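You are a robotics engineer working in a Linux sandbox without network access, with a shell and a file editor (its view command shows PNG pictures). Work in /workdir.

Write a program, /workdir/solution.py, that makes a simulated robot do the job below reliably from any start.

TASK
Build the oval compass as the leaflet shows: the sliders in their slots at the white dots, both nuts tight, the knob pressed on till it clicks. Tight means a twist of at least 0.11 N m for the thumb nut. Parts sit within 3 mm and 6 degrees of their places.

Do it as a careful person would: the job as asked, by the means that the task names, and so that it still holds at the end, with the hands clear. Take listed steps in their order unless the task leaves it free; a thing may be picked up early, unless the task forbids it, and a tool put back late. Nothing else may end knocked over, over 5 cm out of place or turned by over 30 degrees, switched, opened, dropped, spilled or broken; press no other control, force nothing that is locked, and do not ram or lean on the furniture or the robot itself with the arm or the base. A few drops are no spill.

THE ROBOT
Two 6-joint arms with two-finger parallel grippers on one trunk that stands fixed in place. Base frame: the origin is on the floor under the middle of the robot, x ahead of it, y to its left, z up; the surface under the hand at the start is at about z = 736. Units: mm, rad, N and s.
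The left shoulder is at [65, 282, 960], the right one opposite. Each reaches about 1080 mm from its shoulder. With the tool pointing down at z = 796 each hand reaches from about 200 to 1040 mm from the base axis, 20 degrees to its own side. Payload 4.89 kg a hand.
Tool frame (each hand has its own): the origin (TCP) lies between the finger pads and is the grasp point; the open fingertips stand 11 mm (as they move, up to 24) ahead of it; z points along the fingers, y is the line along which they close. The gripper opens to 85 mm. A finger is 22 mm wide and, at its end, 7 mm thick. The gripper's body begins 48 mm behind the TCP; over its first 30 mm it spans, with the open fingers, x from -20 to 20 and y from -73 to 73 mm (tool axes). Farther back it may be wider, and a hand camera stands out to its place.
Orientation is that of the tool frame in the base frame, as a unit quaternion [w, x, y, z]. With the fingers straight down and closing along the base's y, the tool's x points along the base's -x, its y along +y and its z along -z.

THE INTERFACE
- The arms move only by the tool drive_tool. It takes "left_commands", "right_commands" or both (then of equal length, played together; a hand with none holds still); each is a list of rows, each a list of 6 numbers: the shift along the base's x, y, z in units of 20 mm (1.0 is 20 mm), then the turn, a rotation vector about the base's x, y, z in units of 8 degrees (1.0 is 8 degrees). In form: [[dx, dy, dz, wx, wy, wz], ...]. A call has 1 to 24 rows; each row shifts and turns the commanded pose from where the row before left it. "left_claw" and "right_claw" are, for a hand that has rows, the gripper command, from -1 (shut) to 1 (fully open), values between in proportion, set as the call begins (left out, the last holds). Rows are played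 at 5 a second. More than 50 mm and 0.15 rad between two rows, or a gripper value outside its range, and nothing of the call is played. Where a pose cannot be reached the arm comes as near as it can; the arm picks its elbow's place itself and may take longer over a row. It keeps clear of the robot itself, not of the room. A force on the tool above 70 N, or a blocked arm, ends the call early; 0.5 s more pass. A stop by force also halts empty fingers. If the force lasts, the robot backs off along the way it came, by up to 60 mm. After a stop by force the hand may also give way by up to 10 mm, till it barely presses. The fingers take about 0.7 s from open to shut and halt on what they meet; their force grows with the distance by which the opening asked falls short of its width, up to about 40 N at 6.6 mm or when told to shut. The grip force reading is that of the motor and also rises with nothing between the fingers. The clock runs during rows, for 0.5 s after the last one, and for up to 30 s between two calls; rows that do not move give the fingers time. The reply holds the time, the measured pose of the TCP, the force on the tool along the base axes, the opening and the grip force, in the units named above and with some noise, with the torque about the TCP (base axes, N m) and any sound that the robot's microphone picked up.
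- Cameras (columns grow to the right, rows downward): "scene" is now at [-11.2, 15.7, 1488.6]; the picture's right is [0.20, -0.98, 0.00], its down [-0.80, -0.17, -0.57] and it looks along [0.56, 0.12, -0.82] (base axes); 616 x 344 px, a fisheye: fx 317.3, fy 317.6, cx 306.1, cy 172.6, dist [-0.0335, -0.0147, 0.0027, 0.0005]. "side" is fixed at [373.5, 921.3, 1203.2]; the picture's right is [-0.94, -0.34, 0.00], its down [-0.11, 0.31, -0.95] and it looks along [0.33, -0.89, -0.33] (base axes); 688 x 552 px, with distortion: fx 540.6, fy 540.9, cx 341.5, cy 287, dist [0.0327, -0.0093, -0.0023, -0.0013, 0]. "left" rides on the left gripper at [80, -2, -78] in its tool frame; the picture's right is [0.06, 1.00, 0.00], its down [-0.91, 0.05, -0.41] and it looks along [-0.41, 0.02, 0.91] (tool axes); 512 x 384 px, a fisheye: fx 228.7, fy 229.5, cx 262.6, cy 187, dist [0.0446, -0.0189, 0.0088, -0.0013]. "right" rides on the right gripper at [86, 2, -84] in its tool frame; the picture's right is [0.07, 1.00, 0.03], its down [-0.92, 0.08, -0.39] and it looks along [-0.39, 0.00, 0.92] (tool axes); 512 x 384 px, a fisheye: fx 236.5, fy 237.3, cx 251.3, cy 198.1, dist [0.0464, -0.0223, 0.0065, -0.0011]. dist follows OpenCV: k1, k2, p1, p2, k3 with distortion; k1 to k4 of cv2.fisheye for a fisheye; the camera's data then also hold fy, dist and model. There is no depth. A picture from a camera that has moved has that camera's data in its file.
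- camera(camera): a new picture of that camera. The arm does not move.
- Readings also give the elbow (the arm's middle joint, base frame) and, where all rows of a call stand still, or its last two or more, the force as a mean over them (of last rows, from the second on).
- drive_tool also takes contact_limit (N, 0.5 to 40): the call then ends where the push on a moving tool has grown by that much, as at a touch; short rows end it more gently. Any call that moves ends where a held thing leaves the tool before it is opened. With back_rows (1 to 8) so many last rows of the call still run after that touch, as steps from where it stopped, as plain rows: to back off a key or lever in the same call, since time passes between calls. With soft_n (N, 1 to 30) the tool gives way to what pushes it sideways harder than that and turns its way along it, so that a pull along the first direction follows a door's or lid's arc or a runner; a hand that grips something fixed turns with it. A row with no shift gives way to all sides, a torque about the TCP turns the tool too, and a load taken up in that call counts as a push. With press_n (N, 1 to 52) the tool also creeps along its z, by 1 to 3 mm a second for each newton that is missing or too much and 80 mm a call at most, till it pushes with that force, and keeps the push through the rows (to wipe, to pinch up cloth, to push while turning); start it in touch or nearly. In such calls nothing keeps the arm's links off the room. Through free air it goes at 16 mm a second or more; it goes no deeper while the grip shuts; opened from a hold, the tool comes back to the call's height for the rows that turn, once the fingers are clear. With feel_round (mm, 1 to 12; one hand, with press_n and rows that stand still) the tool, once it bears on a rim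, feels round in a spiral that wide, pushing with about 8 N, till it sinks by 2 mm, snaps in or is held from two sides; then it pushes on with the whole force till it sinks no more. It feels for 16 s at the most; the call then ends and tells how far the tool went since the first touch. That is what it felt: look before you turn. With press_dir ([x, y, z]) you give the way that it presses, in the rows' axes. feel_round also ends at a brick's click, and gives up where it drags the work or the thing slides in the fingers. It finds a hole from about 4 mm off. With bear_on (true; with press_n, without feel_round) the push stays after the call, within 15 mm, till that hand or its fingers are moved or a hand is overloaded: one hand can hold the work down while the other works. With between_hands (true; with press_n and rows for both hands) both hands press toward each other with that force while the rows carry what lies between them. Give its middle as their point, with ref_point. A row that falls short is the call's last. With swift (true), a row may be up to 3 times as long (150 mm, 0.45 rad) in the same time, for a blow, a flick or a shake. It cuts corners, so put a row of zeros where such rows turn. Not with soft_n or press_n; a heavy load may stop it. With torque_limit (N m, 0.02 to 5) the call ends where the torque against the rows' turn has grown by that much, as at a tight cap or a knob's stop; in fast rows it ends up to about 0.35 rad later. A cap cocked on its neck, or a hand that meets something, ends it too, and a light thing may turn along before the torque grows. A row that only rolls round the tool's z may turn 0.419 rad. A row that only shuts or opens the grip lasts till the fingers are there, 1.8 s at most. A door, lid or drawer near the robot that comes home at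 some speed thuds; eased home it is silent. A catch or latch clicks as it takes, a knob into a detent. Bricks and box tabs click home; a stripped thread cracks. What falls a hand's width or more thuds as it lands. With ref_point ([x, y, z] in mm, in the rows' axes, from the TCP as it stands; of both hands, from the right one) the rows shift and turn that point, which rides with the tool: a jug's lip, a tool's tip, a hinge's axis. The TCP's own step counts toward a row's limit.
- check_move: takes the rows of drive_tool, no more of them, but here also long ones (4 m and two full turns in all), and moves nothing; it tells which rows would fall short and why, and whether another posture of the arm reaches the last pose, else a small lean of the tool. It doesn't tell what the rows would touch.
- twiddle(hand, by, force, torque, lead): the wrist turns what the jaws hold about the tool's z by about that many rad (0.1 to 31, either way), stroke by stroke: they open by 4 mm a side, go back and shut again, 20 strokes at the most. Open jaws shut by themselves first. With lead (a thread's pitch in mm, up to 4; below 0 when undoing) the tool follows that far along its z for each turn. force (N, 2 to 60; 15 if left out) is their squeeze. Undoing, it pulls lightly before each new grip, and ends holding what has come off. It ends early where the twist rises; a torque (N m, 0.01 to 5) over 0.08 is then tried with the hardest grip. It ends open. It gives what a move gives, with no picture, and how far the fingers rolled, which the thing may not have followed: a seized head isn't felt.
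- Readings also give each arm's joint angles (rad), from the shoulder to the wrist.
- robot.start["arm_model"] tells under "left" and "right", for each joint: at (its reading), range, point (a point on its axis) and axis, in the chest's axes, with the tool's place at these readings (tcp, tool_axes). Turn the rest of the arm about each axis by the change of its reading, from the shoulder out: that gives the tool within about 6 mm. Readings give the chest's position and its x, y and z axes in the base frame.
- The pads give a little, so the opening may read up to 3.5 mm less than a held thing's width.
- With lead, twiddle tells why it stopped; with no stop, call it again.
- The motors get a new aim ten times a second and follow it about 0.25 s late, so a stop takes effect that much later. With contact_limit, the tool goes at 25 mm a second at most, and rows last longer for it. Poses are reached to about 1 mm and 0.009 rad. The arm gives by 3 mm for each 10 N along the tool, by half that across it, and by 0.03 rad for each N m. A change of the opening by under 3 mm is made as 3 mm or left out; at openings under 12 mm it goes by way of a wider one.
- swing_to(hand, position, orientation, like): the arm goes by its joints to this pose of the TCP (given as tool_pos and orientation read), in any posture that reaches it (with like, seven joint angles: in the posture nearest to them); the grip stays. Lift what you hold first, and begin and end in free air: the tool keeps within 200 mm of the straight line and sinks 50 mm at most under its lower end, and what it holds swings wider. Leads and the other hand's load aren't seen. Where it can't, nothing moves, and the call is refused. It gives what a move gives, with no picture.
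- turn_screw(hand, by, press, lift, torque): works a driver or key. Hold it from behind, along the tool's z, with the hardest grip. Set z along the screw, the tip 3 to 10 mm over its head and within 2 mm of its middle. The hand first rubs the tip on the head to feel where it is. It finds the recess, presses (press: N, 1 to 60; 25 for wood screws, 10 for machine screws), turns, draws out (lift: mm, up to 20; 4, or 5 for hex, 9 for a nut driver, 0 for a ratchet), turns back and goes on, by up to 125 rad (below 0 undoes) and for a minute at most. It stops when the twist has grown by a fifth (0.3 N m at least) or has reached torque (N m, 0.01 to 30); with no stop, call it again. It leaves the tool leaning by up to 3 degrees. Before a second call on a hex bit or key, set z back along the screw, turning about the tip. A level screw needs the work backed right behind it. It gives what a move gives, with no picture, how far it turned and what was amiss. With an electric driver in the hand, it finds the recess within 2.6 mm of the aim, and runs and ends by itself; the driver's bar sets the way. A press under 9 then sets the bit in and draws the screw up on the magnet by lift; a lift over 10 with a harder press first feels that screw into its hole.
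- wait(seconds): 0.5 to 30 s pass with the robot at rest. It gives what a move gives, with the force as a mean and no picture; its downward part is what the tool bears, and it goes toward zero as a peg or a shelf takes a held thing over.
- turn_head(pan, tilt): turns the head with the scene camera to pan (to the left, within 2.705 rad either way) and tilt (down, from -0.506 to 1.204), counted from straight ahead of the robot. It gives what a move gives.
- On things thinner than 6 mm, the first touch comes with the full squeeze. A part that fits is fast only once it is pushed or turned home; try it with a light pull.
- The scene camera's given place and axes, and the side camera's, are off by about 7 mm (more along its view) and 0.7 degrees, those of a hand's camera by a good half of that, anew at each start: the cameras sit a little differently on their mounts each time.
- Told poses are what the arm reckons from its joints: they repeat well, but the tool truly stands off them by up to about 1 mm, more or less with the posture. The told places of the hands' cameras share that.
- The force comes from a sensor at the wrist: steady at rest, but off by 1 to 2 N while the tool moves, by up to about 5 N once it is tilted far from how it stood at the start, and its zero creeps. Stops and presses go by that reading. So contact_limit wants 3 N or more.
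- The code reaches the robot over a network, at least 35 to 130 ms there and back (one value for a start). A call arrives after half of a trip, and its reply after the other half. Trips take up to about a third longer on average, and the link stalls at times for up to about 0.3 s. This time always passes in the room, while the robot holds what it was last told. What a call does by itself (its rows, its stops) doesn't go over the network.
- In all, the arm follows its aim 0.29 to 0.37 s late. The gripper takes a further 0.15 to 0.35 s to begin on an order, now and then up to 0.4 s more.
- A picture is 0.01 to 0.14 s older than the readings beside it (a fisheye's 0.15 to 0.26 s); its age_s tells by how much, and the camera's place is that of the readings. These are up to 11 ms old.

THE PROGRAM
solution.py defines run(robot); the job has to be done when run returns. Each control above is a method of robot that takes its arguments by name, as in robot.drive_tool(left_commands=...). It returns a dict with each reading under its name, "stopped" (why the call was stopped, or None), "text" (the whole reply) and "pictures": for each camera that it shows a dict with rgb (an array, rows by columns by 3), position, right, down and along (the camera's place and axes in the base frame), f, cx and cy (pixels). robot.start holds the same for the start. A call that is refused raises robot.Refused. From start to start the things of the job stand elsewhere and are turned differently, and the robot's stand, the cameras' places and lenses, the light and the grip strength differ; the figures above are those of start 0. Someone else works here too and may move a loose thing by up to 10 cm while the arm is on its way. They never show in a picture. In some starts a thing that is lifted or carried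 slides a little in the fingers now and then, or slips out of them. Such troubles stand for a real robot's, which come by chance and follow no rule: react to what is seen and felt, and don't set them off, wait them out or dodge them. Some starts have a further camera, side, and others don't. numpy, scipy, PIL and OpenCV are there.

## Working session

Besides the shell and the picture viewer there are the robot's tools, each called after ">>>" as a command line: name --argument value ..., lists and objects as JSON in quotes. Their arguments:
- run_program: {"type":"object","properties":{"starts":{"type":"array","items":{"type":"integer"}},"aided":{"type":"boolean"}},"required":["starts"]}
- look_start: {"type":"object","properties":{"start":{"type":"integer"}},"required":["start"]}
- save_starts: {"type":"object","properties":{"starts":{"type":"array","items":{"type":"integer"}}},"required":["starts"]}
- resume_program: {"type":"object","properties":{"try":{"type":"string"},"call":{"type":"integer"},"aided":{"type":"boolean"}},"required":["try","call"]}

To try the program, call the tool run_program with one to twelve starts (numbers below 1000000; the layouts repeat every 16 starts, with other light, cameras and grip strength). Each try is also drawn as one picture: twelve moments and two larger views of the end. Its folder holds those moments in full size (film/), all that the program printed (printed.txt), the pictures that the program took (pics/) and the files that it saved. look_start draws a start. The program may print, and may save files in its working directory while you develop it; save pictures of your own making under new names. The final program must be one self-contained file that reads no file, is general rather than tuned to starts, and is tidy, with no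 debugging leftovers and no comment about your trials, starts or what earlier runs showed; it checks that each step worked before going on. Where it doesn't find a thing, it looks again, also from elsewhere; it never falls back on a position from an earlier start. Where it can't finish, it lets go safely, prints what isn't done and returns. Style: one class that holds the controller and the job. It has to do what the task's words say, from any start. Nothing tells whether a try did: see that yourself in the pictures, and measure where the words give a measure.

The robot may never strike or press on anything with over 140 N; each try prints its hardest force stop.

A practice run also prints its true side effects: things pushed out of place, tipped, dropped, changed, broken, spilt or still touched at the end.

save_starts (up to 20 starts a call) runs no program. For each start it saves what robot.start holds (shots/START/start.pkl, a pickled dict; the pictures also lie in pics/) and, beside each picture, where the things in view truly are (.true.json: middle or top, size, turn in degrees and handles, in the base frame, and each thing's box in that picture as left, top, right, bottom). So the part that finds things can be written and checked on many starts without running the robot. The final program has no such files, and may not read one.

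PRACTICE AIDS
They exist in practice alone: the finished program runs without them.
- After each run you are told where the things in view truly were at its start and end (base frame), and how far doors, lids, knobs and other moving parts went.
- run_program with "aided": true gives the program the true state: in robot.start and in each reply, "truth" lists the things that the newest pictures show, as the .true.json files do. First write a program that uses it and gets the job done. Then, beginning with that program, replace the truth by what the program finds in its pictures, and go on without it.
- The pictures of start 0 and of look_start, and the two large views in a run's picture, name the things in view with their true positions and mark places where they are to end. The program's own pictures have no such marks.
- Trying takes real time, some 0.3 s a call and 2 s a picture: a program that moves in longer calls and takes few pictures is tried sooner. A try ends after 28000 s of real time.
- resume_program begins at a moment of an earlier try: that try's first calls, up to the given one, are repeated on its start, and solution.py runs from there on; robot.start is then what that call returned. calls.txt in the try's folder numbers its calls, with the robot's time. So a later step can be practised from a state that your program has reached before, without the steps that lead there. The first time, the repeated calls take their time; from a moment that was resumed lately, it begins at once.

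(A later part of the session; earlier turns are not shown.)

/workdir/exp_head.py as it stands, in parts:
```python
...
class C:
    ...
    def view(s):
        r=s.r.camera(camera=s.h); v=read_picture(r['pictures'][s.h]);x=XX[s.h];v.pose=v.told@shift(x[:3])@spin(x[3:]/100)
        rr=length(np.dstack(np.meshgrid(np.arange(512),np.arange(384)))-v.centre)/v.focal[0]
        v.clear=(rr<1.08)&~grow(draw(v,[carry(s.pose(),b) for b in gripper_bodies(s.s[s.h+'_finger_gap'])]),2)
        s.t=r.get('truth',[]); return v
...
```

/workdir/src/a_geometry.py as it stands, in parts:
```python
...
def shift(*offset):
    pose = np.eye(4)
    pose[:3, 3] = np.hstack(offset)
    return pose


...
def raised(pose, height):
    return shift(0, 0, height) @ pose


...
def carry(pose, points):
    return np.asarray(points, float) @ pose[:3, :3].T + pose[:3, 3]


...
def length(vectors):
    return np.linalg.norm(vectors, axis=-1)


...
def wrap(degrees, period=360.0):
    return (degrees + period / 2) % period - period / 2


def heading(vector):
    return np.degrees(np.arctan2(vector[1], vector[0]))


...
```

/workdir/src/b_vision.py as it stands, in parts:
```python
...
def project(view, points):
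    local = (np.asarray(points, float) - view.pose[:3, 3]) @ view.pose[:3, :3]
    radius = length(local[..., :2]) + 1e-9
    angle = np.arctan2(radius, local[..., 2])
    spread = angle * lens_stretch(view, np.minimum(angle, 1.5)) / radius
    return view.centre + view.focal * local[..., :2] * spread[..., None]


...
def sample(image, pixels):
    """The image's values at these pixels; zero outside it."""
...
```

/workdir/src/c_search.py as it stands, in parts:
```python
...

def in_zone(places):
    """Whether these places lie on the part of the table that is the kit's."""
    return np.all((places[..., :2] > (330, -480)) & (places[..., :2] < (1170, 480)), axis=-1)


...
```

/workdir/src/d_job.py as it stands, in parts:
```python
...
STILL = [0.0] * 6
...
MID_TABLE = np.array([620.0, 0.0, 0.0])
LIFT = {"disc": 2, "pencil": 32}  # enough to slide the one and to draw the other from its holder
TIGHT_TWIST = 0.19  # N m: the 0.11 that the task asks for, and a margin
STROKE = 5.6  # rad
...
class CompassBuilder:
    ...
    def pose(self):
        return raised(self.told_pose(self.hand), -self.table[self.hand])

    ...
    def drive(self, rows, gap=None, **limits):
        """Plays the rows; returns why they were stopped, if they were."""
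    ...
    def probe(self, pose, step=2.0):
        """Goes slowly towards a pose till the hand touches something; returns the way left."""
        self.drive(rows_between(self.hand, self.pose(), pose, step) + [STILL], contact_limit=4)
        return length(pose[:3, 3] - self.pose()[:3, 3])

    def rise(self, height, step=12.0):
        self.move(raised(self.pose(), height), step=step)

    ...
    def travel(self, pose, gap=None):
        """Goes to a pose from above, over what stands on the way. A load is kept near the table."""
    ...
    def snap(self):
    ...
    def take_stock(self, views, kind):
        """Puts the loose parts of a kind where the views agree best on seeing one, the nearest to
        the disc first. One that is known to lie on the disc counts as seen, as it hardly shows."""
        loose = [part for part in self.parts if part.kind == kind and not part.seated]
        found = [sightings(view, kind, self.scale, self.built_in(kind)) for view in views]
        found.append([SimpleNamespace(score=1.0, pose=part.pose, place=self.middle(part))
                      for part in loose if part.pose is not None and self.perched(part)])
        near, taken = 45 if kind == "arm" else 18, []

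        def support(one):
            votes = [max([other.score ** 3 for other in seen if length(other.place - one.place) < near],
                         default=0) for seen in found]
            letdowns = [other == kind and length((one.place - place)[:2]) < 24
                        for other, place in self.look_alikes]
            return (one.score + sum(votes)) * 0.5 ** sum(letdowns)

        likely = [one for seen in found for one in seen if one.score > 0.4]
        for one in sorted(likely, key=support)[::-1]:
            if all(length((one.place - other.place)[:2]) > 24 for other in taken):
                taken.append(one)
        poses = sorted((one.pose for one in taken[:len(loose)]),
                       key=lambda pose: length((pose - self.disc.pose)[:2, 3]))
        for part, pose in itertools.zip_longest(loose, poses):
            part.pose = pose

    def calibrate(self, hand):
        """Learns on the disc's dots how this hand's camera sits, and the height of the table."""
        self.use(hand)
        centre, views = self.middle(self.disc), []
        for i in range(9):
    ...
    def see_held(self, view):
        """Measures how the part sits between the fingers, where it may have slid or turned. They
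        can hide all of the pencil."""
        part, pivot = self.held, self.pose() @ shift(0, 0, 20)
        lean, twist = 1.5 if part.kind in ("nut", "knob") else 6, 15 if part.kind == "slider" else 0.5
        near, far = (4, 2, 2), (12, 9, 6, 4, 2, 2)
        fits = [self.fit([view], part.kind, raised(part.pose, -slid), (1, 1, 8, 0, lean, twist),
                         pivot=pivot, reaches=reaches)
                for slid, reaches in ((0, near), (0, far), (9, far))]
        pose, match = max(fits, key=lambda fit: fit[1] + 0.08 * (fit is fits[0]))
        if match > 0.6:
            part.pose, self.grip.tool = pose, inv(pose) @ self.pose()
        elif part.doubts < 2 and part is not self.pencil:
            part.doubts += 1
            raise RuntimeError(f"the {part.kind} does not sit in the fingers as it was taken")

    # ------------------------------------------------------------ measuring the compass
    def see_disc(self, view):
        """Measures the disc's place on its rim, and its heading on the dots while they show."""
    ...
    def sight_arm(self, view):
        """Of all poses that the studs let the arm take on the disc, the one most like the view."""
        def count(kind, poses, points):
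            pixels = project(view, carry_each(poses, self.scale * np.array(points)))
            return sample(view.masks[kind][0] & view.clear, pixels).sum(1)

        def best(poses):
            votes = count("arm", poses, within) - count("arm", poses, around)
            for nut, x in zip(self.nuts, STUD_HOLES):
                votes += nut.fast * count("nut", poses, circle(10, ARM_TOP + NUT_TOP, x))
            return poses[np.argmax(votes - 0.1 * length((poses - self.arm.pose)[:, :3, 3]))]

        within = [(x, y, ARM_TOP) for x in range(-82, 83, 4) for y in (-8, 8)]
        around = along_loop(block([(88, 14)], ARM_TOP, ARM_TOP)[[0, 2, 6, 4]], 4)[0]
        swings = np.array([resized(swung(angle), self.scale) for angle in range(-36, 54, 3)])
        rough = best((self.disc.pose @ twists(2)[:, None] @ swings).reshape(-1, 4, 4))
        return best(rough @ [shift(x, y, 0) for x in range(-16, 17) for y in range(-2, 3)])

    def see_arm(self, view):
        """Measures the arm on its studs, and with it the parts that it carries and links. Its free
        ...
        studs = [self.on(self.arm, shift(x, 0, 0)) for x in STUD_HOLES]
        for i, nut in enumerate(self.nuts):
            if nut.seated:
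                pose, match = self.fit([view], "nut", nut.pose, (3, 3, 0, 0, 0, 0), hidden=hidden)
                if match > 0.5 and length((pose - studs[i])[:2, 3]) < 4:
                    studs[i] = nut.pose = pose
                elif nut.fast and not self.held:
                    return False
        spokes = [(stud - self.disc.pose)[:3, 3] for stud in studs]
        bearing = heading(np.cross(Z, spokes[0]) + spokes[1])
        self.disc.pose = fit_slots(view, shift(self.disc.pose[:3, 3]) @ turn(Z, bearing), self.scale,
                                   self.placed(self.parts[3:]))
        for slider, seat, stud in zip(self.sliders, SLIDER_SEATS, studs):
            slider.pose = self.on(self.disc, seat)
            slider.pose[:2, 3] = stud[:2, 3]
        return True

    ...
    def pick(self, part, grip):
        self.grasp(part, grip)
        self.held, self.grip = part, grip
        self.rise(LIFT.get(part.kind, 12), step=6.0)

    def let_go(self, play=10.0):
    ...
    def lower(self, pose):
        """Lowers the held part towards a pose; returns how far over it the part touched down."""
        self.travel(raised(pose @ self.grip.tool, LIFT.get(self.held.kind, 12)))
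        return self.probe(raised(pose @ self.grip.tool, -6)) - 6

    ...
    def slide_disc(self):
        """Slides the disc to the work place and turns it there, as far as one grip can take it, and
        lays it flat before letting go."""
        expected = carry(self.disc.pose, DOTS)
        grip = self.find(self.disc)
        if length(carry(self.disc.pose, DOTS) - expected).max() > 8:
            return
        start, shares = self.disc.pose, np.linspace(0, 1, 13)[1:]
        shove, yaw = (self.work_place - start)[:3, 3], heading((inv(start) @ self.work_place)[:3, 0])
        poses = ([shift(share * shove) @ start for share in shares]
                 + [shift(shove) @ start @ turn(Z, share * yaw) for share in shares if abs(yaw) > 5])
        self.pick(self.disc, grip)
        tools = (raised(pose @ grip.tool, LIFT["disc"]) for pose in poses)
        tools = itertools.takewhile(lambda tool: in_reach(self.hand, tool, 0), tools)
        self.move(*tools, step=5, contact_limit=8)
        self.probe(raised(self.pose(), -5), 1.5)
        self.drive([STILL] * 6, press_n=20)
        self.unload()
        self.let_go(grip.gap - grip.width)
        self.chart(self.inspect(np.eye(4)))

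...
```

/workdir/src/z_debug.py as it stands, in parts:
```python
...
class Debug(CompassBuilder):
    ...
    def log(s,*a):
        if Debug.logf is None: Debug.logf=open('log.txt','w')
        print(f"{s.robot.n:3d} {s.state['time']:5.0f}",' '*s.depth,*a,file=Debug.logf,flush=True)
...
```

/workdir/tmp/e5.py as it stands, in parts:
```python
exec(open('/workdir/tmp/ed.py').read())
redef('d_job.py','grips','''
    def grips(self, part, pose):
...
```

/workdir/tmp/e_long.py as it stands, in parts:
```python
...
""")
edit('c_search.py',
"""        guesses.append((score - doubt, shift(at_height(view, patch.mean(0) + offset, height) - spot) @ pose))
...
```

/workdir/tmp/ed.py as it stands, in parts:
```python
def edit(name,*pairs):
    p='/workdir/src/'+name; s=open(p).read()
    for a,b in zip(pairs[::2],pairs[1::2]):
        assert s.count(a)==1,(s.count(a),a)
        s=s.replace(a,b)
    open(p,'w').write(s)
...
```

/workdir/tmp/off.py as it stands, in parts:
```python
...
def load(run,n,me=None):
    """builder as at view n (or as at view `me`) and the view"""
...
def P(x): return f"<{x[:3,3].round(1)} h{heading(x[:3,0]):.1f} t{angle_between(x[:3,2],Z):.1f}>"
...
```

```bash
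cd /workdir && cp -r src tmp/src_051 && cat > tmp/e.py <<'EOF'
exec(open('/workdir/tmp/ed.py').read())
edit('d_job.py',
'''LIFT = {"disc": 2, "pencil": 32}  # enough to slide the one and to draw the other from its holder
''','''LIFT, PENCIL_LIFT = 12, 62  # the pencil must leave its holder even if it slides in the fingers
''',
'''        self.rise(LIFT.get(part.kind, 12), step=6.0)
''','''        self.rise(PENCIL_LIFT if part is self.pencil else LIFT, step=6.0)
        if part is self.pencil:
            self.see_held(self.snap())
''',
'''        self.travel(raised(pose @ self.grip.tool, LIFT.get(self.held.kind, 12)))
''','''        self.travel(raised(pose @ self.grip.tool, PENCIL_LIFT if self.held is self.pencil else LIFT))
''',
'''raised(pose @ grip.tool, LIFT["disc"])''','''raised(pose @ grip.tool, LIFT)''',
'''        self.probe(raised(self.pose(), -5), 1.5)
        self.drive([STILL] * 6, press_n=20)''','''        self.probe(raised(self.pose(), -LIFT - 3), 1.5)
        self.drive([STILL] * 6, press_n=20)''',
'''        part, pivot = self.held, self.pose() @ shift(0, 0, 20)
        lean, twist''','''        part, pivot = self.held, self.pose() @ shift(0, 0, 20)
        if part is self.pencil:
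            part.pose = raised(part.pose, -pencil_slide(view, part.pose, self.scale))
        lean, twist''',
'''            part.pose, self.grip.tool = pose, inv(pose) @ self.pose()
        elif part.doubts < 2 and part is not self.pencil:
            part.doubts += 1
            raise RuntimeError(f"the {part.kind} does not sit in the fingers as it was taken")
''','''            part.pose = pose
        elif part.doubts < 2 and part is not self.pencil:
            part.doubts += 1
            raise RuntimeError(f"the {part.kind} does not sit in the fingers as it was taken")
        self.grip.tool = inv(part.pose) @ self.pose()
''',
'''range(-36, 54, 3)''','''range(-72, 88, 3)''',
'''        spokes = [(stud - self.disc.pose)[:3, 3] for stud in studs]
        bearing = heading(np.cross(Z, spokes[0]) + spokes[1])
''','''        near, far = ((stud - self.disc.pose)[:3, 3] * (X + Y) for stud in studs)
        spokes = np.array([np.cross(Z, near), far])
        bearing = heading(spokes @ spokes.sum(0) @ spokes)
''')
edit('c_search.py','''def in_zone(places):''','''def pencil_slide(view, pose, scale):
    """About how far a pencil has slid down from this pose, by the green where its collar was."""
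    axis = carry(pose, np.arange(27, -15, -1)[:, None] * Z * scale)
    return 0.9 * scale * np.cumprod(sample(view.masks["pencil"][0], project(view, axis)) > 0.5).sum()


def in_zone(places):''')
EOF
python tmp/e.py; ./mk.sh; cat tmp/reg.py | head -40; grep -n "slide\b\|sliding\|Slides\|slide_disc" src/*.py | cut -c1-150
```

```text
1973 solution.py
# arm measurement + survey regression against the logs
exec(open('/workdir/tmp/off.py').read())
import re,sys,time
fs=sorted(glob.glob('runs/03[056]*/log.txt')+glob.glob('runs/04[23]*/log.txt'))[int(sys.argv[1])::2]
for f in fs:
    run=f.split('/')[1]; s=open(f).read(); out=[]; p0=None
    for m in list(re.finditer(r'measure \(arm, \(v(\d+), v(\d+)\).*-> True arm <\[(.*?)\] h(\S+) t(\S+?)>',s))[:2]:
        pair=int(m[1]),int(m[2]); old=np.array(m[3].split(),float); p0=old if p0 is None else p0
        b,_=load(run,pair[0]); vs=[load(run,n)[1] for n in pair]
        seen=[b.sight_part(v,b.arm) for v in vs]; ok=all(seen) and b.measure(b.arm,vs,seen)
        d=length(b.arm.pose[:3,3]-old); dh=wrap(heading(b.arm.pose[:3,0])-float(m[4])); dt=angle_between(b.arm.pose[:3,2],Z)-float(m[5])
        out.append('ok' if ok and d<0.7 and abs(dh)<1 and abs(dt)<2 else f'DIFF {pair} {ok} {P(b.arm.pose)} was {old} {m[4]} {m[5]}')
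    if p0 is not None:
        b,_=load(run,17); vs=[b.settle(load(run,n)[1]) for n in range(8)]; was=b.arm.pose
        t=time.time(); b.take_stock(vs,'arm')
        out.append('survey %.0f (was %.0f) %.1fs'%(length((b.arm.pose[:3,3]-p0)[:2]),-1 if was is None else length((was[:3,3]-p0)[:2]),time.time()-t))
    print(run[-3:],*out,flush=True)
src/c_search.py:83:def pencil_slide(view, pose, scale):
src/d_job.py:398:            part.pose = raised(part.pose, -pencil_slide(view, part.pose, self.scale))
src/d_job.py:616:        """For each of these poses of the disc: whether a part hinders sliding it or building there."""
src/d_job.py:844:                self.slide_disc()
src/d_job.py:851:    def slide_disc(self):
src/d_job.py:852:        """Slides the disc to the work place and turns it there, as far as one grip can take it, and
src/z_debug.py:68:for n in 'choose_grip probe insert put_down nudge tighten true_up lay_out_disc fit_slider fit_arm fit_nut fit_knob fit_pencil sight_
```

```bash
cd /workdir && sed -i 's/slide_disc/move_disc/g' src/d_job.py src/z_debug.py && cat > tmp/e.py <<'EOF'
exec(open('/workdir/tmp/ed.py').read())
edit('d_job.py','''        """Slides the disc to the work place and turns it there, as far as one grip can take it, and
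        lays it flat before letting go."""''','''        """Carries the disc low over the table to the work place and turns it there, as far as one
        grip can take it, and lays it flat before letting go."""''',
'whether a part hinders sliding it or building there','whether a part hinders moving it or building there')
EOF
python tmp/e.py; ./mk.sh; cat > tmp/t3.py <<'EOF'
exec(open('/workdir/tmp/off.py').read())
import re,sys,time
for f in sorted(glob.glob('runs/051*/log.txt')+glob.glob('runs/047*/log.txt'))[int(sys.argv[1])::2]:
    run=f.split('/')[1]; out=[]
    for m in list(re.finditer(r'see_arm \(v(\d+)\) -> (\w+) arm <\[(.*?)\] h(\S+) t(\S+?)>.*disc h(\S+)',open(f).read()))[:22]:
        b,v=load(run,int(m[1])); b.see_disc(v); t=time.time(); ok=b.see_arm(v); t=time.time()-t
        d=length(b.arm.pose[:3,3]-np.array(m[3].split(),float)); dh=wrap(heading(b.disc.pose[:3,0])-float(m[6]))
        out.append('.' if ok and m[2]=='True' and d<0.5 and abs(dh)<0.6 else f'\n   v{m[1]} {ok} (was {m[2]}) d {d:.1f} dh {dh:.1f} {P(b.arm.pose)} {P(b.disc.pose)}')
    print(run,f'{t:.1f}s',''.join(out),flush=True)
EOF
(python tmp/t3.py 0 > tmp/o0.txt 2>&1 & python tmp/t3.py 1 > tmp/o1.txt 2>&1; wait); cat tmp/o0.txt tmp/o1.txt
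```

```text
1973 solution.py
047_start336 0.4s .............
047_start338 0.4s .............
047_start340 0.4s ............
047_start342 0.4s .............
047_start344 0.4s .......
   v70 False (was False) d 0.0 dh -0.0 <[687.2   6.1  17.6] h-81.3 t0.7> <[705.8  50.9   0. ] h-134.6 t0.0>.....
047_start346 0.4s ........
   v68 False (was False) d 0.0 dh 0.0 <[682.2  29.2  15.7] h-55.5 t0.0> <[679.9  73.6  -0. ] h-108.7 t0.0>.....
051_start348 0.4s ............
051_start350 0.4s .............
051_start352 0.4s .............
051_start354 0.4s .............
051_start356 0.4s .............
051_start358 0.4s .............
047_start337 0.4s .............
047_start339 0.4s ..............
047_start341 0.4s .............
047_start343 0.4s ................
047_start345 0.4s 
047_start347 0.4s .............
051_start349 0.4s ..............
051_start351 0.3s ...........
   v91 True (was True) d 0.0 dh -3.5 <[729.5  35.3  15.5] h41.0 t0.1> <[710.7  20.3  -0. ] h-50.3 t0.0>
   v96 True (was False) d 11.1 dh -3.0 <[716.2  39.1  15.5] h49.1 t0.0> <[706.2  17.3  -0. ] h-49.8 t0.0>
   v97 True (was False) d 5.7 dh -2.8 <[720.5  35.7  15.4] h44.6 t0.1> <[706.2  17.2  -0. ] h-49.6 t0.0>
   v98 True (was False) d 15.0 dh -2.9 <[712.7  40.5  15.5] h51.4 t0.1> <[706.2  17.1   0. ] h-49.7 t0.0>
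   v99 True (was False) d 15.0 dh -2.7 <[713.3  41.5  15.5] h51.5 t0.0> <[706.1  16.9   0. ] h-49.5 t0.0>
   v102 False (was False) d 0.0 dh -0.0 <[725.2  32.6  15.5] h41.0 t0.1> <[706.4  17.6   0. ] h-46.8 t0.0>
   v103 True (was False) d 11.1 dh -3.1 <[717.1  40.   15.5] h48.9 t0.0> <[706.4  17.4   0. ] h-49.9 t0.0>
   v104 True (was False) d 11.5 dh -2.7 <[715.9  39.3  15.5] h47.7 t0.0> <[706.2  17.2   0. ] h-49.5 t0.0>
   v105 True (was False) d 15.0 dh -2.4 <[713.5  41.6  15.5] h51.7 t0.1> <[706.2  16.8   0. ] h-49.2 t0.0>
   v108 True (was False) d 13.9 dh -2.9 <[713.5  40.2  15.5] h51.5 t0.1> <[706.3  17.4  -0. ] h-49.7 t0.0>
   v109 False (was False) d 0.1 dh -0.0 <[725.   32.2  15.5] h41.0 t0.1> <[706.1  17.1  -0. ] h-46.8 t0.0>
051_start353 0.4s .............
051_start355 0.4s ............
051_start357 0.4s .............
051_start361 0.4s ............
```

>>> run_program --starts '[348,349,351,352,329,362,363,364,365,366,367,368]'

```text
start 348: the program ran to its end; ended at 1035 s after 451 calls; force stops 0; side effects: none; picture: runs/053_start348/film.png
truly, at the start (base frame, mm): slotted disc middle [891.0, 87.0, 740.0], turned -39.0 degrees; stud slider middle [674.0, 38.0, 746.0], turned -86.0 degrees; stud slider middle [789.0, -214.0, 746.0], turned -49.0 degrees; drawing arm middle [830.0, 21.0, 752.0], turned -117.0 degrees; collared pencil middle [874.0, -156.0, 786.0], turned -89.0 degrees; thumb nut middle [634.0, -53.0, 739.0], turned -54.0 degrees; thumb nut middle [867.0, -263.0, 739.0], turned 83.0 degrees; guide knob middle [687.0, -55.0, 741.0], turned 55.0 degrees; stem cap middle [662.0, 398.0, 758.0], turned -46.0 degrees; stem cap middle [637.0, 424.0, 758.0], turned -46.0 degrees; stem cap middle [612.0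, 450.0, 758.0], turned -46.0 degrees; stem cap middle [694.0, 428.0, 758.0], turned -46.0 degrees; arm rest middle [775.0, 314.0, 740.0], turned -98.0 degrees; stem cap middle [669.0, 454.0, 758.0], turned -46.0 degrees; peg block middle [653.0, 439.0, 743.0], turned -46.0 degrees; stem cap middle [644.0, 480.0, 758.0], turned -46.0 degrees
truly, at the end (base frame, mm): slotted disc middle [579.0, 202.0, 740.0], turned -64.0 degrees; stud slider middle [540.0, 183.0, 755.0], turned -153.0 degrees; stud slider middle [593.0, 174.0, 754.0], turned 114.0 degrees; drawing arm middle [615.0, 169.0, 757.0], turned -11.0 degrees; collared pencil middle [690.0, 155.0, 771.0], turned -63.0 degrees; thumb nut middle [540.0, 183.0, 763.0], turned 166.0 degrees; thumb nut middle [593.0, 174.0, 762.0], turned -53.0 degrees; guide knob middle [633.0, 165.0, 767.0], turned 158.0 degrees; stem cap middle [612.0, 450.0, 758.0], turned -46.0 degrees; stem cap middle [644.0, 480.0, 758.0], turned -46.0 degrees; stem cap middle [637.0, 424.0, 758.0], turned -46.0 degrees; stem cap middle [669.0, 454.0, 758.0], turned -46.0 degrees; peg block middle [653.0, 439.0, 743.0], turned -46.0 degrees; stem cap middle [662.0, 398.0, 758.0], turned -46.0 degrees; stem cap middle [694.0, 428.0, 758.0], turned -46.0 degrees; set case middle [710.0, -479.0, 736.0], turned -85.0 degrees
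knob: the knob left the fingers
The compass is built.
views 81 real 969 cpu 36

start 349: the program ran to its end; ended at 935 s after 433 calls; force stops 0; side effects: none; picture: runs/053_start349/film.png
truly, at the start (base frame, mm): slotted disc middle [762.0, 190.0, 753.0], turned -39.0 degrees; stud slider middle [601.0, 20.0, 760.0], turned -4.0 degrees; stud slider middle [761.0, -82.0, 760.0], turned -89.0 degrees; drawing arm middle [847.0, 231.0, 765.0], turned -2.0 degrees; collared pencil middle [881.0, -13.0, 800.0], turned -83.0 degrees; thumb nut middle [953.0, 149.0, 752.0], turned -89.0 degrees; thumb nut middle [800.0, -133.0, 752.0], turned -13.0 degrees; guide knob middle [782.0, 33.0, 754.0], turned -4.0 degrees; stem cap middle [716.0, 512.0, 772.0], turned -61.0 degrees; stem cap middle [699.0, 544.0, 772.0], turned -61.0 degrees; stem cap middle [755.0, 533.0, 772.0], turned -61.0 degrees; stem cap middle [682.0, 575.0, 772.0], turned -61.0 degrees; stem cap middle [738.0, 565.0, 772.0], turned -61.0 degrees; peg block middle [718.0, 554.0, 757.0], turned -61.0 degrees; set case middle [811.0, -345.0, 750.0], turned -91.0 degrees; arm rest middle [894.0, 409.0, 753.0], turned -89.0 degrees
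truly, at the end (base frame, mm): slotted disc middle [669.0, 134.0, 753.0], turned -66.0 degrees; stud slider middle [631.0, 117.0, 768.0], turned 23.0 degrees; stud slider middle [682.0, 106.0, 768.0], turned -67.0 degrees; drawing arm middle [704.0, 100.0, 770.0], turned -13.0 degrees; collared pencil middle [778.0, 83.0, 784.0], turned -64.0 degrees; thumb nut middle [631.0, 117.0, 776.0], turned 4.0 degrees; thumb nut middle [682.0, 106.0, 776.0], turned 112.0 degrees; guide knob middle [722.0, 96.0, 780.0], turned -47.0 degrees; stem cap middle [682.0, 575.0, 772.0], turned -61.0 degrees; stem cap middle [699.0, 544.0, 772.0], turned -61.0 degrees; stem cap middle [716.0, 512.0, 772.0], turned -61.0 degrees; stem cap middle [720.0, 596.0, 772.0], turned -61.0 degrees; peg block middle [718.0, 554.0, 757.0], turned -61.0 degrees; stem cap middle [738.0, 565.0, 772.0], turned -61.0 degrees; stem cap middle [755.0, 533.0, 772.0], turned -61.0 degrees; set case middle [792.0, -455.0, 750.0], turned -82.0 degrees
The compass is built.
views 79 real 850 cpu 37

start 351: the program ran to its end; ended at 903 s after 412 calls; force stops 0; side effects: none; picture: runs/053_start351/film.png
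truly, at the start (base frame, mm): slotted disc middle [785.0, -11.0, 746.0], turned -29.0 degrees; stud slider middle [643.0, -165.0, 751.0], turned 97.0 degrees; stud slider middle [670.0, -97.0, 751.0], turned 126.0 degrees; drawing arm middle [679.0, 205.0, 758.0], turned 116.0 degrees; collared pencil middle [909.0, -201.0, 788.0], turned -79.0 degrees; thumb nut middle [653.0, -43.0, 745.0], turned -26.0 degrees; thumb nut middle [626.0, 51.0, 745.0], turned -140.0 degrees; guide knob middle [738.0, -197.0, 746.0], turned -44.0 degrees; arm rest middle [704.0, 222.0, 747.0], turned -123.0 degrees; stem cap middle [611.0, 394.0, 765.0], turned -87.0 degrees; set case middle [652.0, -520.0, 743.0], turned -91.0 degrees; stem cap middle [655.0, 396.0, 765.0], turned -87.0 degrees; stem cap middle [609.0, 430.0, 765.0], turned -87.0 degrees; stem cap middle [653.0, 432.0, 765.0], turned -87.0 degrees; set case middle [670.0, -606.0, 743.0], turned -91.0 degrees; peg block middle [631.0, 431.0, 750.0], turned -87.0 degrees
truly, at the end (base frame, mm): slotted disc middle [731.0, 25.0, 746.0], turned -63.0 degrees; stud slider middle [744.0, 0.0, 759.0], turned 115.0 degrees; stud slider middle [698.0, 7.0, 759.0], turned -153.0 degrees; drawing arm middle [766.0, -4.0, 761.0], turned -10.0 degrees; collared pencil middle [833.0, -16.0, 774.0], turned -41.0 degrees; thumb nut middle [698.0, 7.0, 766.0], turned -95.0 degrees; thumb nut middle [744.0, 0.0, 766.0], turned 140.0 degrees; guide knob middle [782.0, -7.0, 770.0], turned 156.0 degrees; stem cap middle [609.0, 430.0, 765.0], turned -87.0 degrees; stem cap middle [611.0, 394.0, 765.0], turned -87.0 degrees; set case middle [652.0, -520.0, 743.0], turned -91.0 degrees; stem cap middle [653.0, 432.0, 765.0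], turned -87.0 degrees; peg block middle [631.0, 431.0, 750.0], turned -87.0 degrees; stem cap middle [655.0, 396.0, 765.0], turned -87.0 degrees; set case middle [670.0, -606.0, 743.0], turned -91.0 degrees; display stand middle [800.0, 650.0, 791.0], turned -124.0 degrees
The compass is built.
views 78 real 851 cpu 37

start 352: the program ran to its end; ended at 932 s after 414 calls; force stops 0; side effects: none; picture: runs/053_start352/film.png
truly, at the start (base frame, mm): slotted disc middle [915.0, 199.0, 744.0], turned -2.0 degrees; stud slider middle [778.0, 159.0, 751.0], turned -134.0 degrees; stud slider middle [506.0, 56.0, 751.0], turned 107.0 degrees; drawing arm middle [604.0, 100.0, 745.0], turned -100.0 degrees; collared pencil middle [904.0, 25.0, 792.0], turned -118.0 degrees; thumb nut middle [817.0, -25.0, 743.0], turned 115.0 degrees; thumb nut middle [631.0, -87.0, 743.0], turned -121.0 degrees; guide knob middle [686.0, 127.0, 745.0], turned -164.0 degrees; set case middle [725.0, -381.0, 740.0], turned -89.0 degrees; set case middle [717.0, -488.0, 740.0], turned -89.0 degrees; case lid middle [918.0, -396.0, 743.0], turned -91.0 degrees; pencil holder middle [904.0, 25.0, 755.0], turned -118.0 degrees; stem cap middle [719.0, 476.0, 762.0], turned -87.0 degrees
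truly, at the end (base frame, mm): slotted disc middle [706.0, 45.0, 744.0], turned 51.0 degrees; stud slider middle [740.0, 19.0, 759.0], turned 142.0 degrees; stud slider middle [726.0, 71.0, 759.0], turned 49.0 degrees; drawing arm middle [719.0, 94.0, 762.0], turned 105.0 degrees; collared pencil middle [699.0, 169.0, 776.0], turned -120.0 degrees; thumb nut middle [740.0, 19.0, 768.0], turned -114.0 degrees; thumb nut middle [726.0, 71.0, 767.0], turned 15.0 degrees; guide knob middle [714.0, 112.0, 772.0], turned -147.0 degrees; stem cap middle [715.0, 548.0, 762.0], turned -87.0 degrees; stem cap middle [717.0, 512.0, 762.0], turned -87.0 degrees; stem cap middle [719.0, 476.0, 762.0], turned -87.0 degrees; set case middle [717.0, -488.0, 740.0], turned -89.0 degrees; peg block middle [739.0, 513.0, 747.0], turned -87.0 degrees; stem cap middle [759.0, 550.0, 762.0], turned -87.0 degrees; stem cap middle [761.0, 514.0, 762.0], turned -87.0 degrees; stem cap middle [763.0, 478.0, 762.0], turned -87.0 degrees
disc: the disc left the fingers
second slider: the slider left the fingers
The compass is built.
views 76 real 863 cpu 33

start 329: the program ran to its end; ended at 910 s after 420 calls; force stops 0; side effects: none; picture: runs/053_start329/film.png
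truly, at the start (base frame, mm): slotted disc middle [499.0, 215.0, 752.0], turned 152.0 degrees; stud slider middle [671.0, 161.0, 758.0], turned -10.0 degrees; stud slider middle [797.0, 106.0, 758.0], turned 165.0 degrees; drawing arm middle [852.0, 235.0, 753.0], turned -70.0 degrees; collared pencil middle [844.0, 54.0, 795.0], turned -71.0 degrees; thumb nut middle [524.0, 69.0, 751.0], turned -105.0 degrees; thumb nut middle [705.0, 3.0, 751.0], turned -104.0 degrees; guide knob middle [640.0, 218.0, 753.0], turned 5.0 degrees; arm rest middle [662.0, 413.0, 753.0], turned -82.0 degrees; stem cap middle [597.0, 577.0, 772.0], turned -88.0 degrees; stem cap middle [553.0, 575.0, 772.0], turned -88.0 degrees; stem cap middle [596.0, 613.0, 772.0], turned -88.0 degrees; lead tube middle [801.0, 571.0, 784.0], turned -134.0 degrees; lead tube middle [771.0, 600.0, 784.0], turned -134.0 degrees; stem cap middle [552.0, 611.0, 772.0], turned -88.0 degrees; lead tube middle [741.0, 630.0, 784.0], turned -134.0 degrees
truly, at the end (base frame, mm): slotted disc middle [580.0, 99.0, 752.0], turned 154.0 degrees; stud slider middle [597.0, 133.0, 766.0], turned 64.0 degrees; stud slider middle [555.0, 110.0, 766.0], turned 154.0 degrees; drawing arm middle [535.0, 101.0, 768.0], turned -152.0 degrees; collared pencil middle [475.0, 68.0, 781.0], turned -123.0 degrees; thumb nut middle [597.0, 133.0, 773.0], turned 168.0 degrees; thumb nut middle [555.0, 110.0, 773.0], turned -166.0 degrees; guide knob middle [521.0, 93.0, 777.0], turned -149.0 degrees; stem cap middle [553.0, 575.0, 772.0], turned -88.0 degrees; stem cap middle [552.0, 611.0, 772.0], turned -88.0 degrees; stem cap middle [597.0, 577.0, 772.0], turned -88.0 degrees; stem cap middle [596.0, 613.0,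 772.0], turned -88.0 degrees; peg block middle [574.0, 612.0, 757.0], turned -88.0 degrees; stem cap middle [595.0, 649.0, 772.0], turned -88.0 degrees; arm rest middle [662.0, 413.0, 753.0], turned -82.0 degrees; set case middle [694.0, -426.0, 750.0], turned -84.0 degrees
second slider: the slider does not sit in the fingers as it was taken
knob: the knob left the fingers
The compass is built.
views 82 real 834 cpu 36

start 362: the program ran to its end; ended at 982 s after 433 calls; force stops 0; side effects: none; picture: runs/053_start362/film.png
truly, at the start (base frame, mm): slotted disc middle [820.0, 2.0, 750.0], turned -106.0 degrees; stud slider middle [758.0, -121.0, 756.0], turned -167.0 degrees; stud slider middle [757.0, -229.0, 756.0], turned -90.0 degrees; drawing arm middle [775.0, 212.0, 750.0], turned 152.0 degrees; collared pencil middle [834.0, -122.0, 793.0], turned -103.0 degrees; thumb nut middle [572.0, -34.0, 749.0], turned 83.0 degrees; thumb nut middle [655.0, -34.0, 749.0], turned 163.0 degrees; guide knob middle [636.0, -85.0, 751.0], turned -173.0 degrees; set case middle [640.0, -447.0, 747.0], turned -93.0 degrees; pencil holder middle [834.0, -122.0, 759.0], turned -103.0 degrees; arm rest middle [855.0, 332.0, 751.0], turned -69.0 degrees; lead tube middle [802.0, 419.0, 780.0], turned -74.0 degrees; case lid middle [824.0, -509.0, 750.0], turned -98.0 degrees; stem cap middle [666.0, 478.0, 769.0], turned -92.0 degrees; set case middle [591.0, -562.0, 747.0], turned -86.0 degrees; stem cap middle [710.0, 477.0, 769.0], turned -92.0 degrees
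truly, at the end (base frame, mm): slotted disc middle [705.0, 53.0, 750.0], turned -93.0 degrees; stud slider middle [667.0, 55.0, 763.0], turned 177.0 degrees; stud slider middle [703.0, 23.0, 763.0], turned -96.0 degrees; drawing arm middle [720.0, 10.0, 766.0], turned -41.0 degrees; collared pencil middle [772.0, -35.0, 779.0], turned -101.0 degrees; thumb nut middle [703.0, 23.0, 771.0], turned -165.0 degrees; thumb nut middle [667.0, 55.0, 771.0], turned -156.0 degrees; guide knob middle [733.0, -1.0, 775.0], turned 30.0 degrees; set case middle [591.0, -562.0, 747.0], turned -86.0 degrees; stem cap middle [667.0, 514.0, 769.0], turned -92.0 degrees; stem cap middle [666.0, 478.0, 769.0], turned -92.0 degrees; set case middle [640.0, -447.0, 747.0], turned -93.0 degrees; peg block middle [689.0, 513.0, 754.0], turned -92.0 degrees; lead tube middle [802.0, 419.0, 780.0], turned -74.0 degrees; lead tube middle [830.0, 471.0, 780.0], turned -74.0 degrees
disc: the disc left the fingers
second slider: the slider left the fingers
arm: the arm left the fingers
The compass is built.
views 81 real 895 cpu 35

start 363: the program ran to its end; ended at 960 s after 432 calls; force stops 0; side effects: none; picture: runs/053_start363/film.png
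truly, at the start (base frame, mm): slotted disc middle [814.0, 137.0, 749.0], turned -135.0 degrees; stud slider middle [774.0, -172.0, 755.0], turned -129.0 degrees; stud slider middle [588.0, -128.0, 755.0], turned 103.0 degrees; drawing arm middle [769.0, -5.0, 754.0], turned -92.0 degrees; collared pencil middle [938.0, -41.0, 796.0], turned -109.0 degrees; thumb nut middle [730.0, -16.0, 748.0], turned -155.0 degrees; thumb nut middle [843.0, -72.0, 748.0], turned -149.0 degrees; guide knob middle [584.0, 19.0, 750.0], turned 52.0 degrees; stem cap middle [627.0, 476.0, 767.0], turned -123.0 degrees; arm rest middle [802.0, 364.0, 749.0], turned -93.0 degrees; lead tube middle [776.0, 482.0, 778.0], turned -31.0 degrees; stem cap middle [647.0, 506.0, 767.0], turned -123.0 degrees; stem cap middle [590.0, 500.0, 767.0], turned -123.0 degrees; lead tube middle [813.0, 460.0, 778.0], turned -31.0 degrees; stem cap middle [610.0, 530.0, 767.0], turned -123.0 degrees; stem cap middle [666.0, 536.0, 767.0], turned -123.0 degrees
truly, at the end (base frame, mm): slotted disc middle [658.0, 129.0, 749.0], turned -129.0 degrees; stud slider middle [625.0, 155.0, 764.0], turned 141.0 degrees; stud slider middle [638.0, 104.0, 764.0], turned -131.0 degrees; drawing arm middle [644.0, 80.0, 766.0], turned -76.0 degrees; collared pencil middle [662.0, 5.0, 781.0], turned -89.0 degrees; thumb nut middle [625.0, 155.0, 772.0], turned -174.0 degrees; thumb nut middle [638.0, 104.0, 772.0], turned 166.0 degrees; guide knob middle [649.0, 62.0, 776.0], turned 85.0 degrees; stem cap middle [590.0, 500.0, 767.0], turned -123.0 degrees; stem cap middle [610.0, 530.0, 767.0], turned -123.0 degrees; stem cap middle [630.0, 560.0, 767.0], turned -123.0 degrees; stem cap middle [627.0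, 476.0, 767.0], turned -123.0 degrees; stem cap middle [647.0, 506.0, 767.0], turned -123.0 degrees; peg block middle [628.0, 518.0, 752.0], turned -123.0 degrees; stem cap middle [666.0, 536.0, 767.0], turned -123.0 degrees; lead tube middle [776.0, 482.0, 778.0], turned -31.0 degrees
second slider: the slider left the fingers
knob: the compass does not look as it should
The compass is built.
views 85 real 879 cpu 40

start 364: the program ran to its end; ended at 1023 s after 455 calls; force stops 0; side effects: none; picture: runs/053_start364/film.png
truly, at the start (base frame, mm): slotted disc middle [891.0, 87.0, 740.0], turned -39.0 degrees; stud slider middle [674.0, 38.0, 746.0], turned -86.0 degrees; stud slider middle [789.0, -214.0, 746.0], turned -49.0 degrees; drawing arm middle [830.0, 21.0, 752.0], turned -117.0 degrees; collared pencil middle [874.0, -156.0, 786.0], turned -89.0 degrees; thumb nut middle [634.0, -53.0, 739.0], turned -54.0 degrees; thumb nut middle [867.0, -262.0, 739.0], turned 83.0 degrees; guide knob middle [687.0, -54.0, 741.0], turned 55.0 degrees; arm rest middle [775.0, 314.0, 740.0], turned -98.0 degrees; stem cap middle [662.0, 398.0, 758.0], turned -46.0 degrees; stem cap middle [637.0, 424.0, 758.0], turned -46.0 degrees; stem cap middle [694.0, 429.0, 758.0], turned -46.0 degrees; set case middle [710.0, -479.0, 736.0], turned -85.0 degrees; stem cap middle [612.0, 450.0, 758.0], turned -46.0 degrees; peg block middle [653.0, 439.0, 743.0], turned -46.0 degrees; stem cap middle [669.0, 455.0, 758.0], turned -46.0 degrees
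truly, at the end (base frame, mm): slotted disc middle [597.0, 174.0, 740.0], turned -57.0 degrees; stud slider middle [562.0, 152.0, 755.0], turned -145.0 degrees; stud slider middle [614.0, 148.0, 754.0], turned 123.0 degrees; drawing arm middle [637.0, 147.0, 757.0], turned -4.0 degrees; collared pencil middle [712.0, 143.0, 771.0], turned -96.0 degrees; thumb nut middle [562.0, 152.0, 763.0], turned -176.0 degrees; thumb nut middle [614.0, 148.0, 762.0], turned -40.0 degrees; guide knob middle [656.0, 146.0, 767.0], turned 150.0 degrees; stem cap middle [612.0, 450.0, 758.0], turned -46.0 degrees; stem cap middle [644.0, 481.0, 758.0], turned -46.0 degrees; stem cap middle [637.0, 424.0, 758.0], turned -46.0 degrees; peg block middle [653.0, 439.0, 743.0], turned -46.0 degrees; set case middle [710.0, -479.0, 736.0], turned -85.0 degrees; set case middle [718.0, -581.0, 736.0], turned -95.0 degrees; lead tube middle [777.0, 511.0, 773.0], turned -82.0 degrees; display stand middle [759.0, 668.0, 785.0], turned -140.0 degrees
first slider: the jaws did not close on the slider
pencil: the pencil left the fingers
The compass is built.
views 84 real 935 cpu 39

start 365: the program ran to its end; ended at 1000 s after 436 calls; force stops 1, the hardest at 70 N; side effects: none; picture: runs/053_start365/film.png
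truly, at the start (base frame, mm): slotted disc middle [762.0, 190.0, 753.0], turned -39.0 degrees; stud slider middle [601.0, 20.0, 760.0], turned -4.0 degrees; stud slider middle [761.0, -82.0, 760.0], turned -89.0 degrees; drawing arm middle [847.0, 231.0, 765.0], turned -2.0 degrees; collared pencil middle [881.0, -13.0, 800.0], turned -83.0 degrees; thumb nut middle [953.0, 149.0, 752.0], turned -89.0 degrees; thumb nut middle [800.0, -133.0, 752.0], turned -13.0 degrees; guide knob middle [782.0, 33.0, 754.0], turned -4.0 degrees; stem cap middle [716.0, 512.0, 772.0], turned -61.0 degrees; stem cap middle [699.0, 544.0, 772.0], turned -61.0 degrees; stem cap middle [682.0, 575.0, 772.0], turned -61.0 degrees; stem cap middle [755.0, 533.0, 772.0], turned -61.0 degrees; peg block middle [718.0, 554.0, 757.0], turned -61.0 degrees; stem cap middle [738.0, 565.0, 772.0], turned -61.0 degrees; set case middle [811.0, -345.0, 750.0], turned -91.0 degrees; stem cap middle [720.0, 596.0, 772.0], turned -61.0 degrees
truly, at the end (base frame, mm): slotted disc middle [650.0, 124.0, 753.0], turned -60.0 degrees; stud slider middle [615.0, 104.0, 768.0], turned 29.0 degrees; stud slider middle [666.0, 97.0, 768.0], turned -61.0 degrees; drawing arm middle [690.0, 95.0, 770.0], turned -6.0 degrees; collared pencil middle [765.0, 87.0, 784.0], turned -99.0 degrees; thumb nut middle [615.0, 104.0, 776.0], turned 20.0 degrees; thumb nut middle [666.0, 97.0, 776.0], turned 133.0 degrees; guide knob middle [708.0, 93.0, 780.0], turned -64.0 degrees; stem cap middle [682.0, 575.0, 772.0], turned -61.0 degrees; stem cap middle [699.0, 544.0, 772.0], turned -61.0 degrees; stem cap middle [716.0, 512.0, 772.0], turned -61.0 degrees; stem cap middle [720.0, 596.0, 772.0], turned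 -61.0 degrees; peg block middle [718.0, 554.0, 757.0], turned -61.0 degrees; stem cap middle [738.0, 565.0, 772.0], turned -61.0 degrees; set case middle [792.0, -455.0, 750.0], turned -82.0 degrees
disc: the arm left the fingers
disc: the jaws did not close on the arm
The compass is built.
views 79 real 924 cpu 41

start 366: the program ran to its end; ended at 847 s after 394 calls; force stops 0; side effects: none; picture: runs/053_start366/film.png
truly, at the start (base frame, mm): slotted disc middle [583.0, 26.0, 754.0], turned -14.0 degrees; stud slider middle [664.0, -72.0, 760.0], turned 120.0 degrees; stud slider middle [718.0, -104.0, 760.0], turned 63.0 degrees; drawing arm middle [877.0, -10.0, 754.0], turned -1.0 degrees; collared pencil middle [915.0, -150.0, 798.0], turned -62.0 degrees; thumb nut middle [789.0, -124.0, 753.0], turned 100.0 degrees; thumb nut middle [633.0, -126.0, 753.0], turned 60.0 degrees; guide knob middle [735.0, 25.0, 758.0], turned -68.0 degrees; set case middle [654.0, -465.0, 751.0], turned -100.0 degrees; set case middle [649.0, -576.0, 751.0], turned -85.0 degrees; arm rest middle [803.0, 228.0, 755.0], turned -108.0 degrees; stem cap middle [713.0, 425.0, 773.0], turned -125.0 degrees; stem cap middle [676.0, 450.0, 773.0], turned -125.0 degrees
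truly, at the end (base frame, mm): slotted disc middle [583.0, 20.0, 754.0], turned -1.0 degrees; stud slider middle [582.0, -21.0, 768.0], turned -91.0 degrees; stud slider middle [612.0, 19.0, 768.0], turned -3.0 degrees; drawing arm middle [626.0, 37.0, 770.0], turned 52.0 degrees; collared pencil middle [670.0, 94.0, 784.0], turned -37.0 degrees; thumb nut middle [612.0, 19.0, 775.0], turned -108.0 degrees; thumb nut middle [582.0, -21.0, 776.0], turned -158.0 degrees; guide knob middle [637.0, 51.0, 780.0], turned -58.0 degrees; set case middle [649.0, -576.0, 751.0], turned -85.0 degrees; set case middle [654.0, -465.0, 751.0], turned -100.0 degrees; stem cap middle [676.0, 450.0, 773.0], turned -125.0 degrees; stem cap middle [697.0, 480.0, 773.0], turned -125.0 degrees; stem cap middle [718.0, 509.0, 773.0], turned -125.0 degrees; stem cap middle [713.0, 425.0, 773.0], turned -125.0 degrees; peg block middle [715.0, 467.0, 758.0], turned -125.0 degrees; stem cap middle [733.0, 455.0, 773.0], turned -125.0 degrees
first slider: the slider left the fingers
first slider: the slider left the fingers
The compass is built.
views 75 real 801 cpu 32

start 367: the program ran to its end; ended at 931 s after 429 calls; force stops 0; side effects: none; picture: runs/053_start367/film.png
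truly, at the start (base frame, mm): slotted disc middle [785.0, -11.0, 746.0], turned -29.0 degrees; stud slider middle [643.0, -165.0, 751.0], turned 97.0 degrees; stud slider middle [670.0, -97.0, 751.0], turned 126.0 degrees; drawing arm middle [679.0, 205.0, 758.0], turned 116.0 degrees; collared pencil middle [909.0, -201.0, 788.0], turned -79.0 degrees; thumb nut middle [653.0, -43.0, 745.0], turned -26.0 degrees; thumb nut middle [626.0, 51.0, 745.0], turned -140.0 degrees; guide knob middle [738.0, -197.0, 746.0], turned -44.0 degrees; arm rest middle [704.0, 222.0, 747.0], turned -123.0 degrees; stem cap middle [655.0, 396.0, 765.0], turned -87.0 degrees; stem cap middle [611.0, 394.0, 765.0], turned -87.0 degrees; stem cap middle [653.0, 432.0, 765.0], turned -87.0 degrees; stem cap middle [609.0, 430.0, 765.0], turned -87.0 degrees; peg block middle [631.0, 431.0, 750.0], turned -87.0 degrees; stem cap middle [651.0, 468.0, 765.0], turned -87.0 degrees; stem cap middle [607.0, 466.0, 765.0], turned -87.0 degrees
truly, at the end (base frame, mm): slotted disc middle [733.0, 27.0, 746.0], turned -61.0 degrees; stud slider middle [746.0, 3.0, 759.0], turned 116.0 degrees; stud slider middle [701.0, 9.0, 759.0], turned -151.0 degrees; drawing arm middle [768.0, 0.0, 761.0], turned -7.0 degrees; collared pencil middle [836.0, -9.0, 774.0], turned -46.0 degrees; thumb nut middle [701.0, 9.0, 766.0], turned -95.0 degrees; thumb nut middle [746.0, 3.0, 766.0], turned 135.0 degrees; guide knob middle [784.0, -2.0, 770.0], turned -179.0 degrees; stem cap middle [607.0, 466.0, 765.0], turned -87.0 degrees; stem cap middle [609.0, 430.0, 765.0], turned -87.0 degrees; stem cap middle [651.0, 468.0, 765.0], turned -87.0 degrees; stem cap middle [611.0, 394.0, 765.0], turned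 -87.0 degrees; set case middle [652.0, -520.0, 743.0], turned -91.0 degrees; stem cap middle [653.0, 432.0, 765.0], turned -87.0 degrees; peg block middle [631.0, 431.0, 750.0], turned -87.0 degrees; stem cap middle [655.0, 396.0, 765.0], turned -87.0 degrees
arm: the jaws did not close on the arm
The compass is built.
views 84 real 862 cpu 41

start 368: the program ran to its end; ended at 929 s after 415 calls; force stops 0; side effects: none; picture: runs/053_start368/film.png
truly, at the start (base frame, mm): slotted disc middle [915.0, 199.0, 744.0], turned -2.0 degrees; stud slider middle [778.0, 159.0, 751.0], turned -134.0 degrees; stud slider middle [506.0, 56.0, 751.0], turned 107.0 degrees; drawing arm middle [604.0, 100.0, 745.0], turned -100.0 degrees; collared pencil middle [904.0, 25.0, 792.0], turned -118.0 degrees; thumb nut middle [817.0, -25.0, 743.0], turned 115.0 degrees; thumb nut middle [631.0, -87.0, 743.0], turned -121.0 degrees; guide knob middle [686.0, 127.0, 745.0], turned -164.0 degrees; stem cap middle [719.0, 476.0, 762.0], turned -87.0 degrees; set case middle [725.0, -381.0, 740.0], turned -89.0 degrees; stem cap middle [717.0, 512.0, 762.0], turned -87.0 degrees; stem cap middle [763.0, 478.0, 762.0], turned -87.0 degrees; stem cap middle [715.0, 548.0, 762.0], turned -87.0 degrees; stem cap middle [761.0, 514.0, 762.0], turned -87.0 degrees; peg block middle [739.0, 513.0, 747.0], turned -87.0 degrees; stem cap middle [759.0, 550.0, 762.0], turned -87.0 degrees
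truly, at the end (base frame, mm): slotted disc middle [704.0, 50.0, 744.0], turned 56.0 degrees; stud slider middle [739.0, 25.0, 759.0], turned 145.0 degrees; stud slider middle [723.0, 77.0, 759.0], turned 52.0 degrees; drawing arm middle [715.0, 99.0, 762.0], turned 109.0 degrees; collared pencil middle [689.0, 172.0, 776.0], turned -122.0 degrees; thumb nut middle [739.0, 25.0, 768.0], turned -128.0 degrees; thumb nut middle [723.0, 77.0, 767.0], turned -8.0 degrees; guide knob middle [708.0, 117.0, 772.0], turned -167.0 degrees; stem cap middle [715.0, 548.0, 762.0], turned -87.0 degrees; stem cap middle [717.0, 512.0, 762.0], turned -87.0 degrees; stem cap middle [719.0, 476.0, 762.0], turned -87.0 degrees; set case middle [717.0, -488.0, 740.0], turned -89.0 degrees; peg block middle [739.0, 513.0, 747.0], turned -87.0 degrees; stem cap middle [759.0, 550.0, 762.0], turned -87.0 degrees; stem cap middle [761.0, 514.0, 762.0], turned -87.0 degrees; stem cap middle [763.0, 478.0, 762.0], turned -87.0 degrees
The compass is built.
views 75 real 862 cpu 31
```

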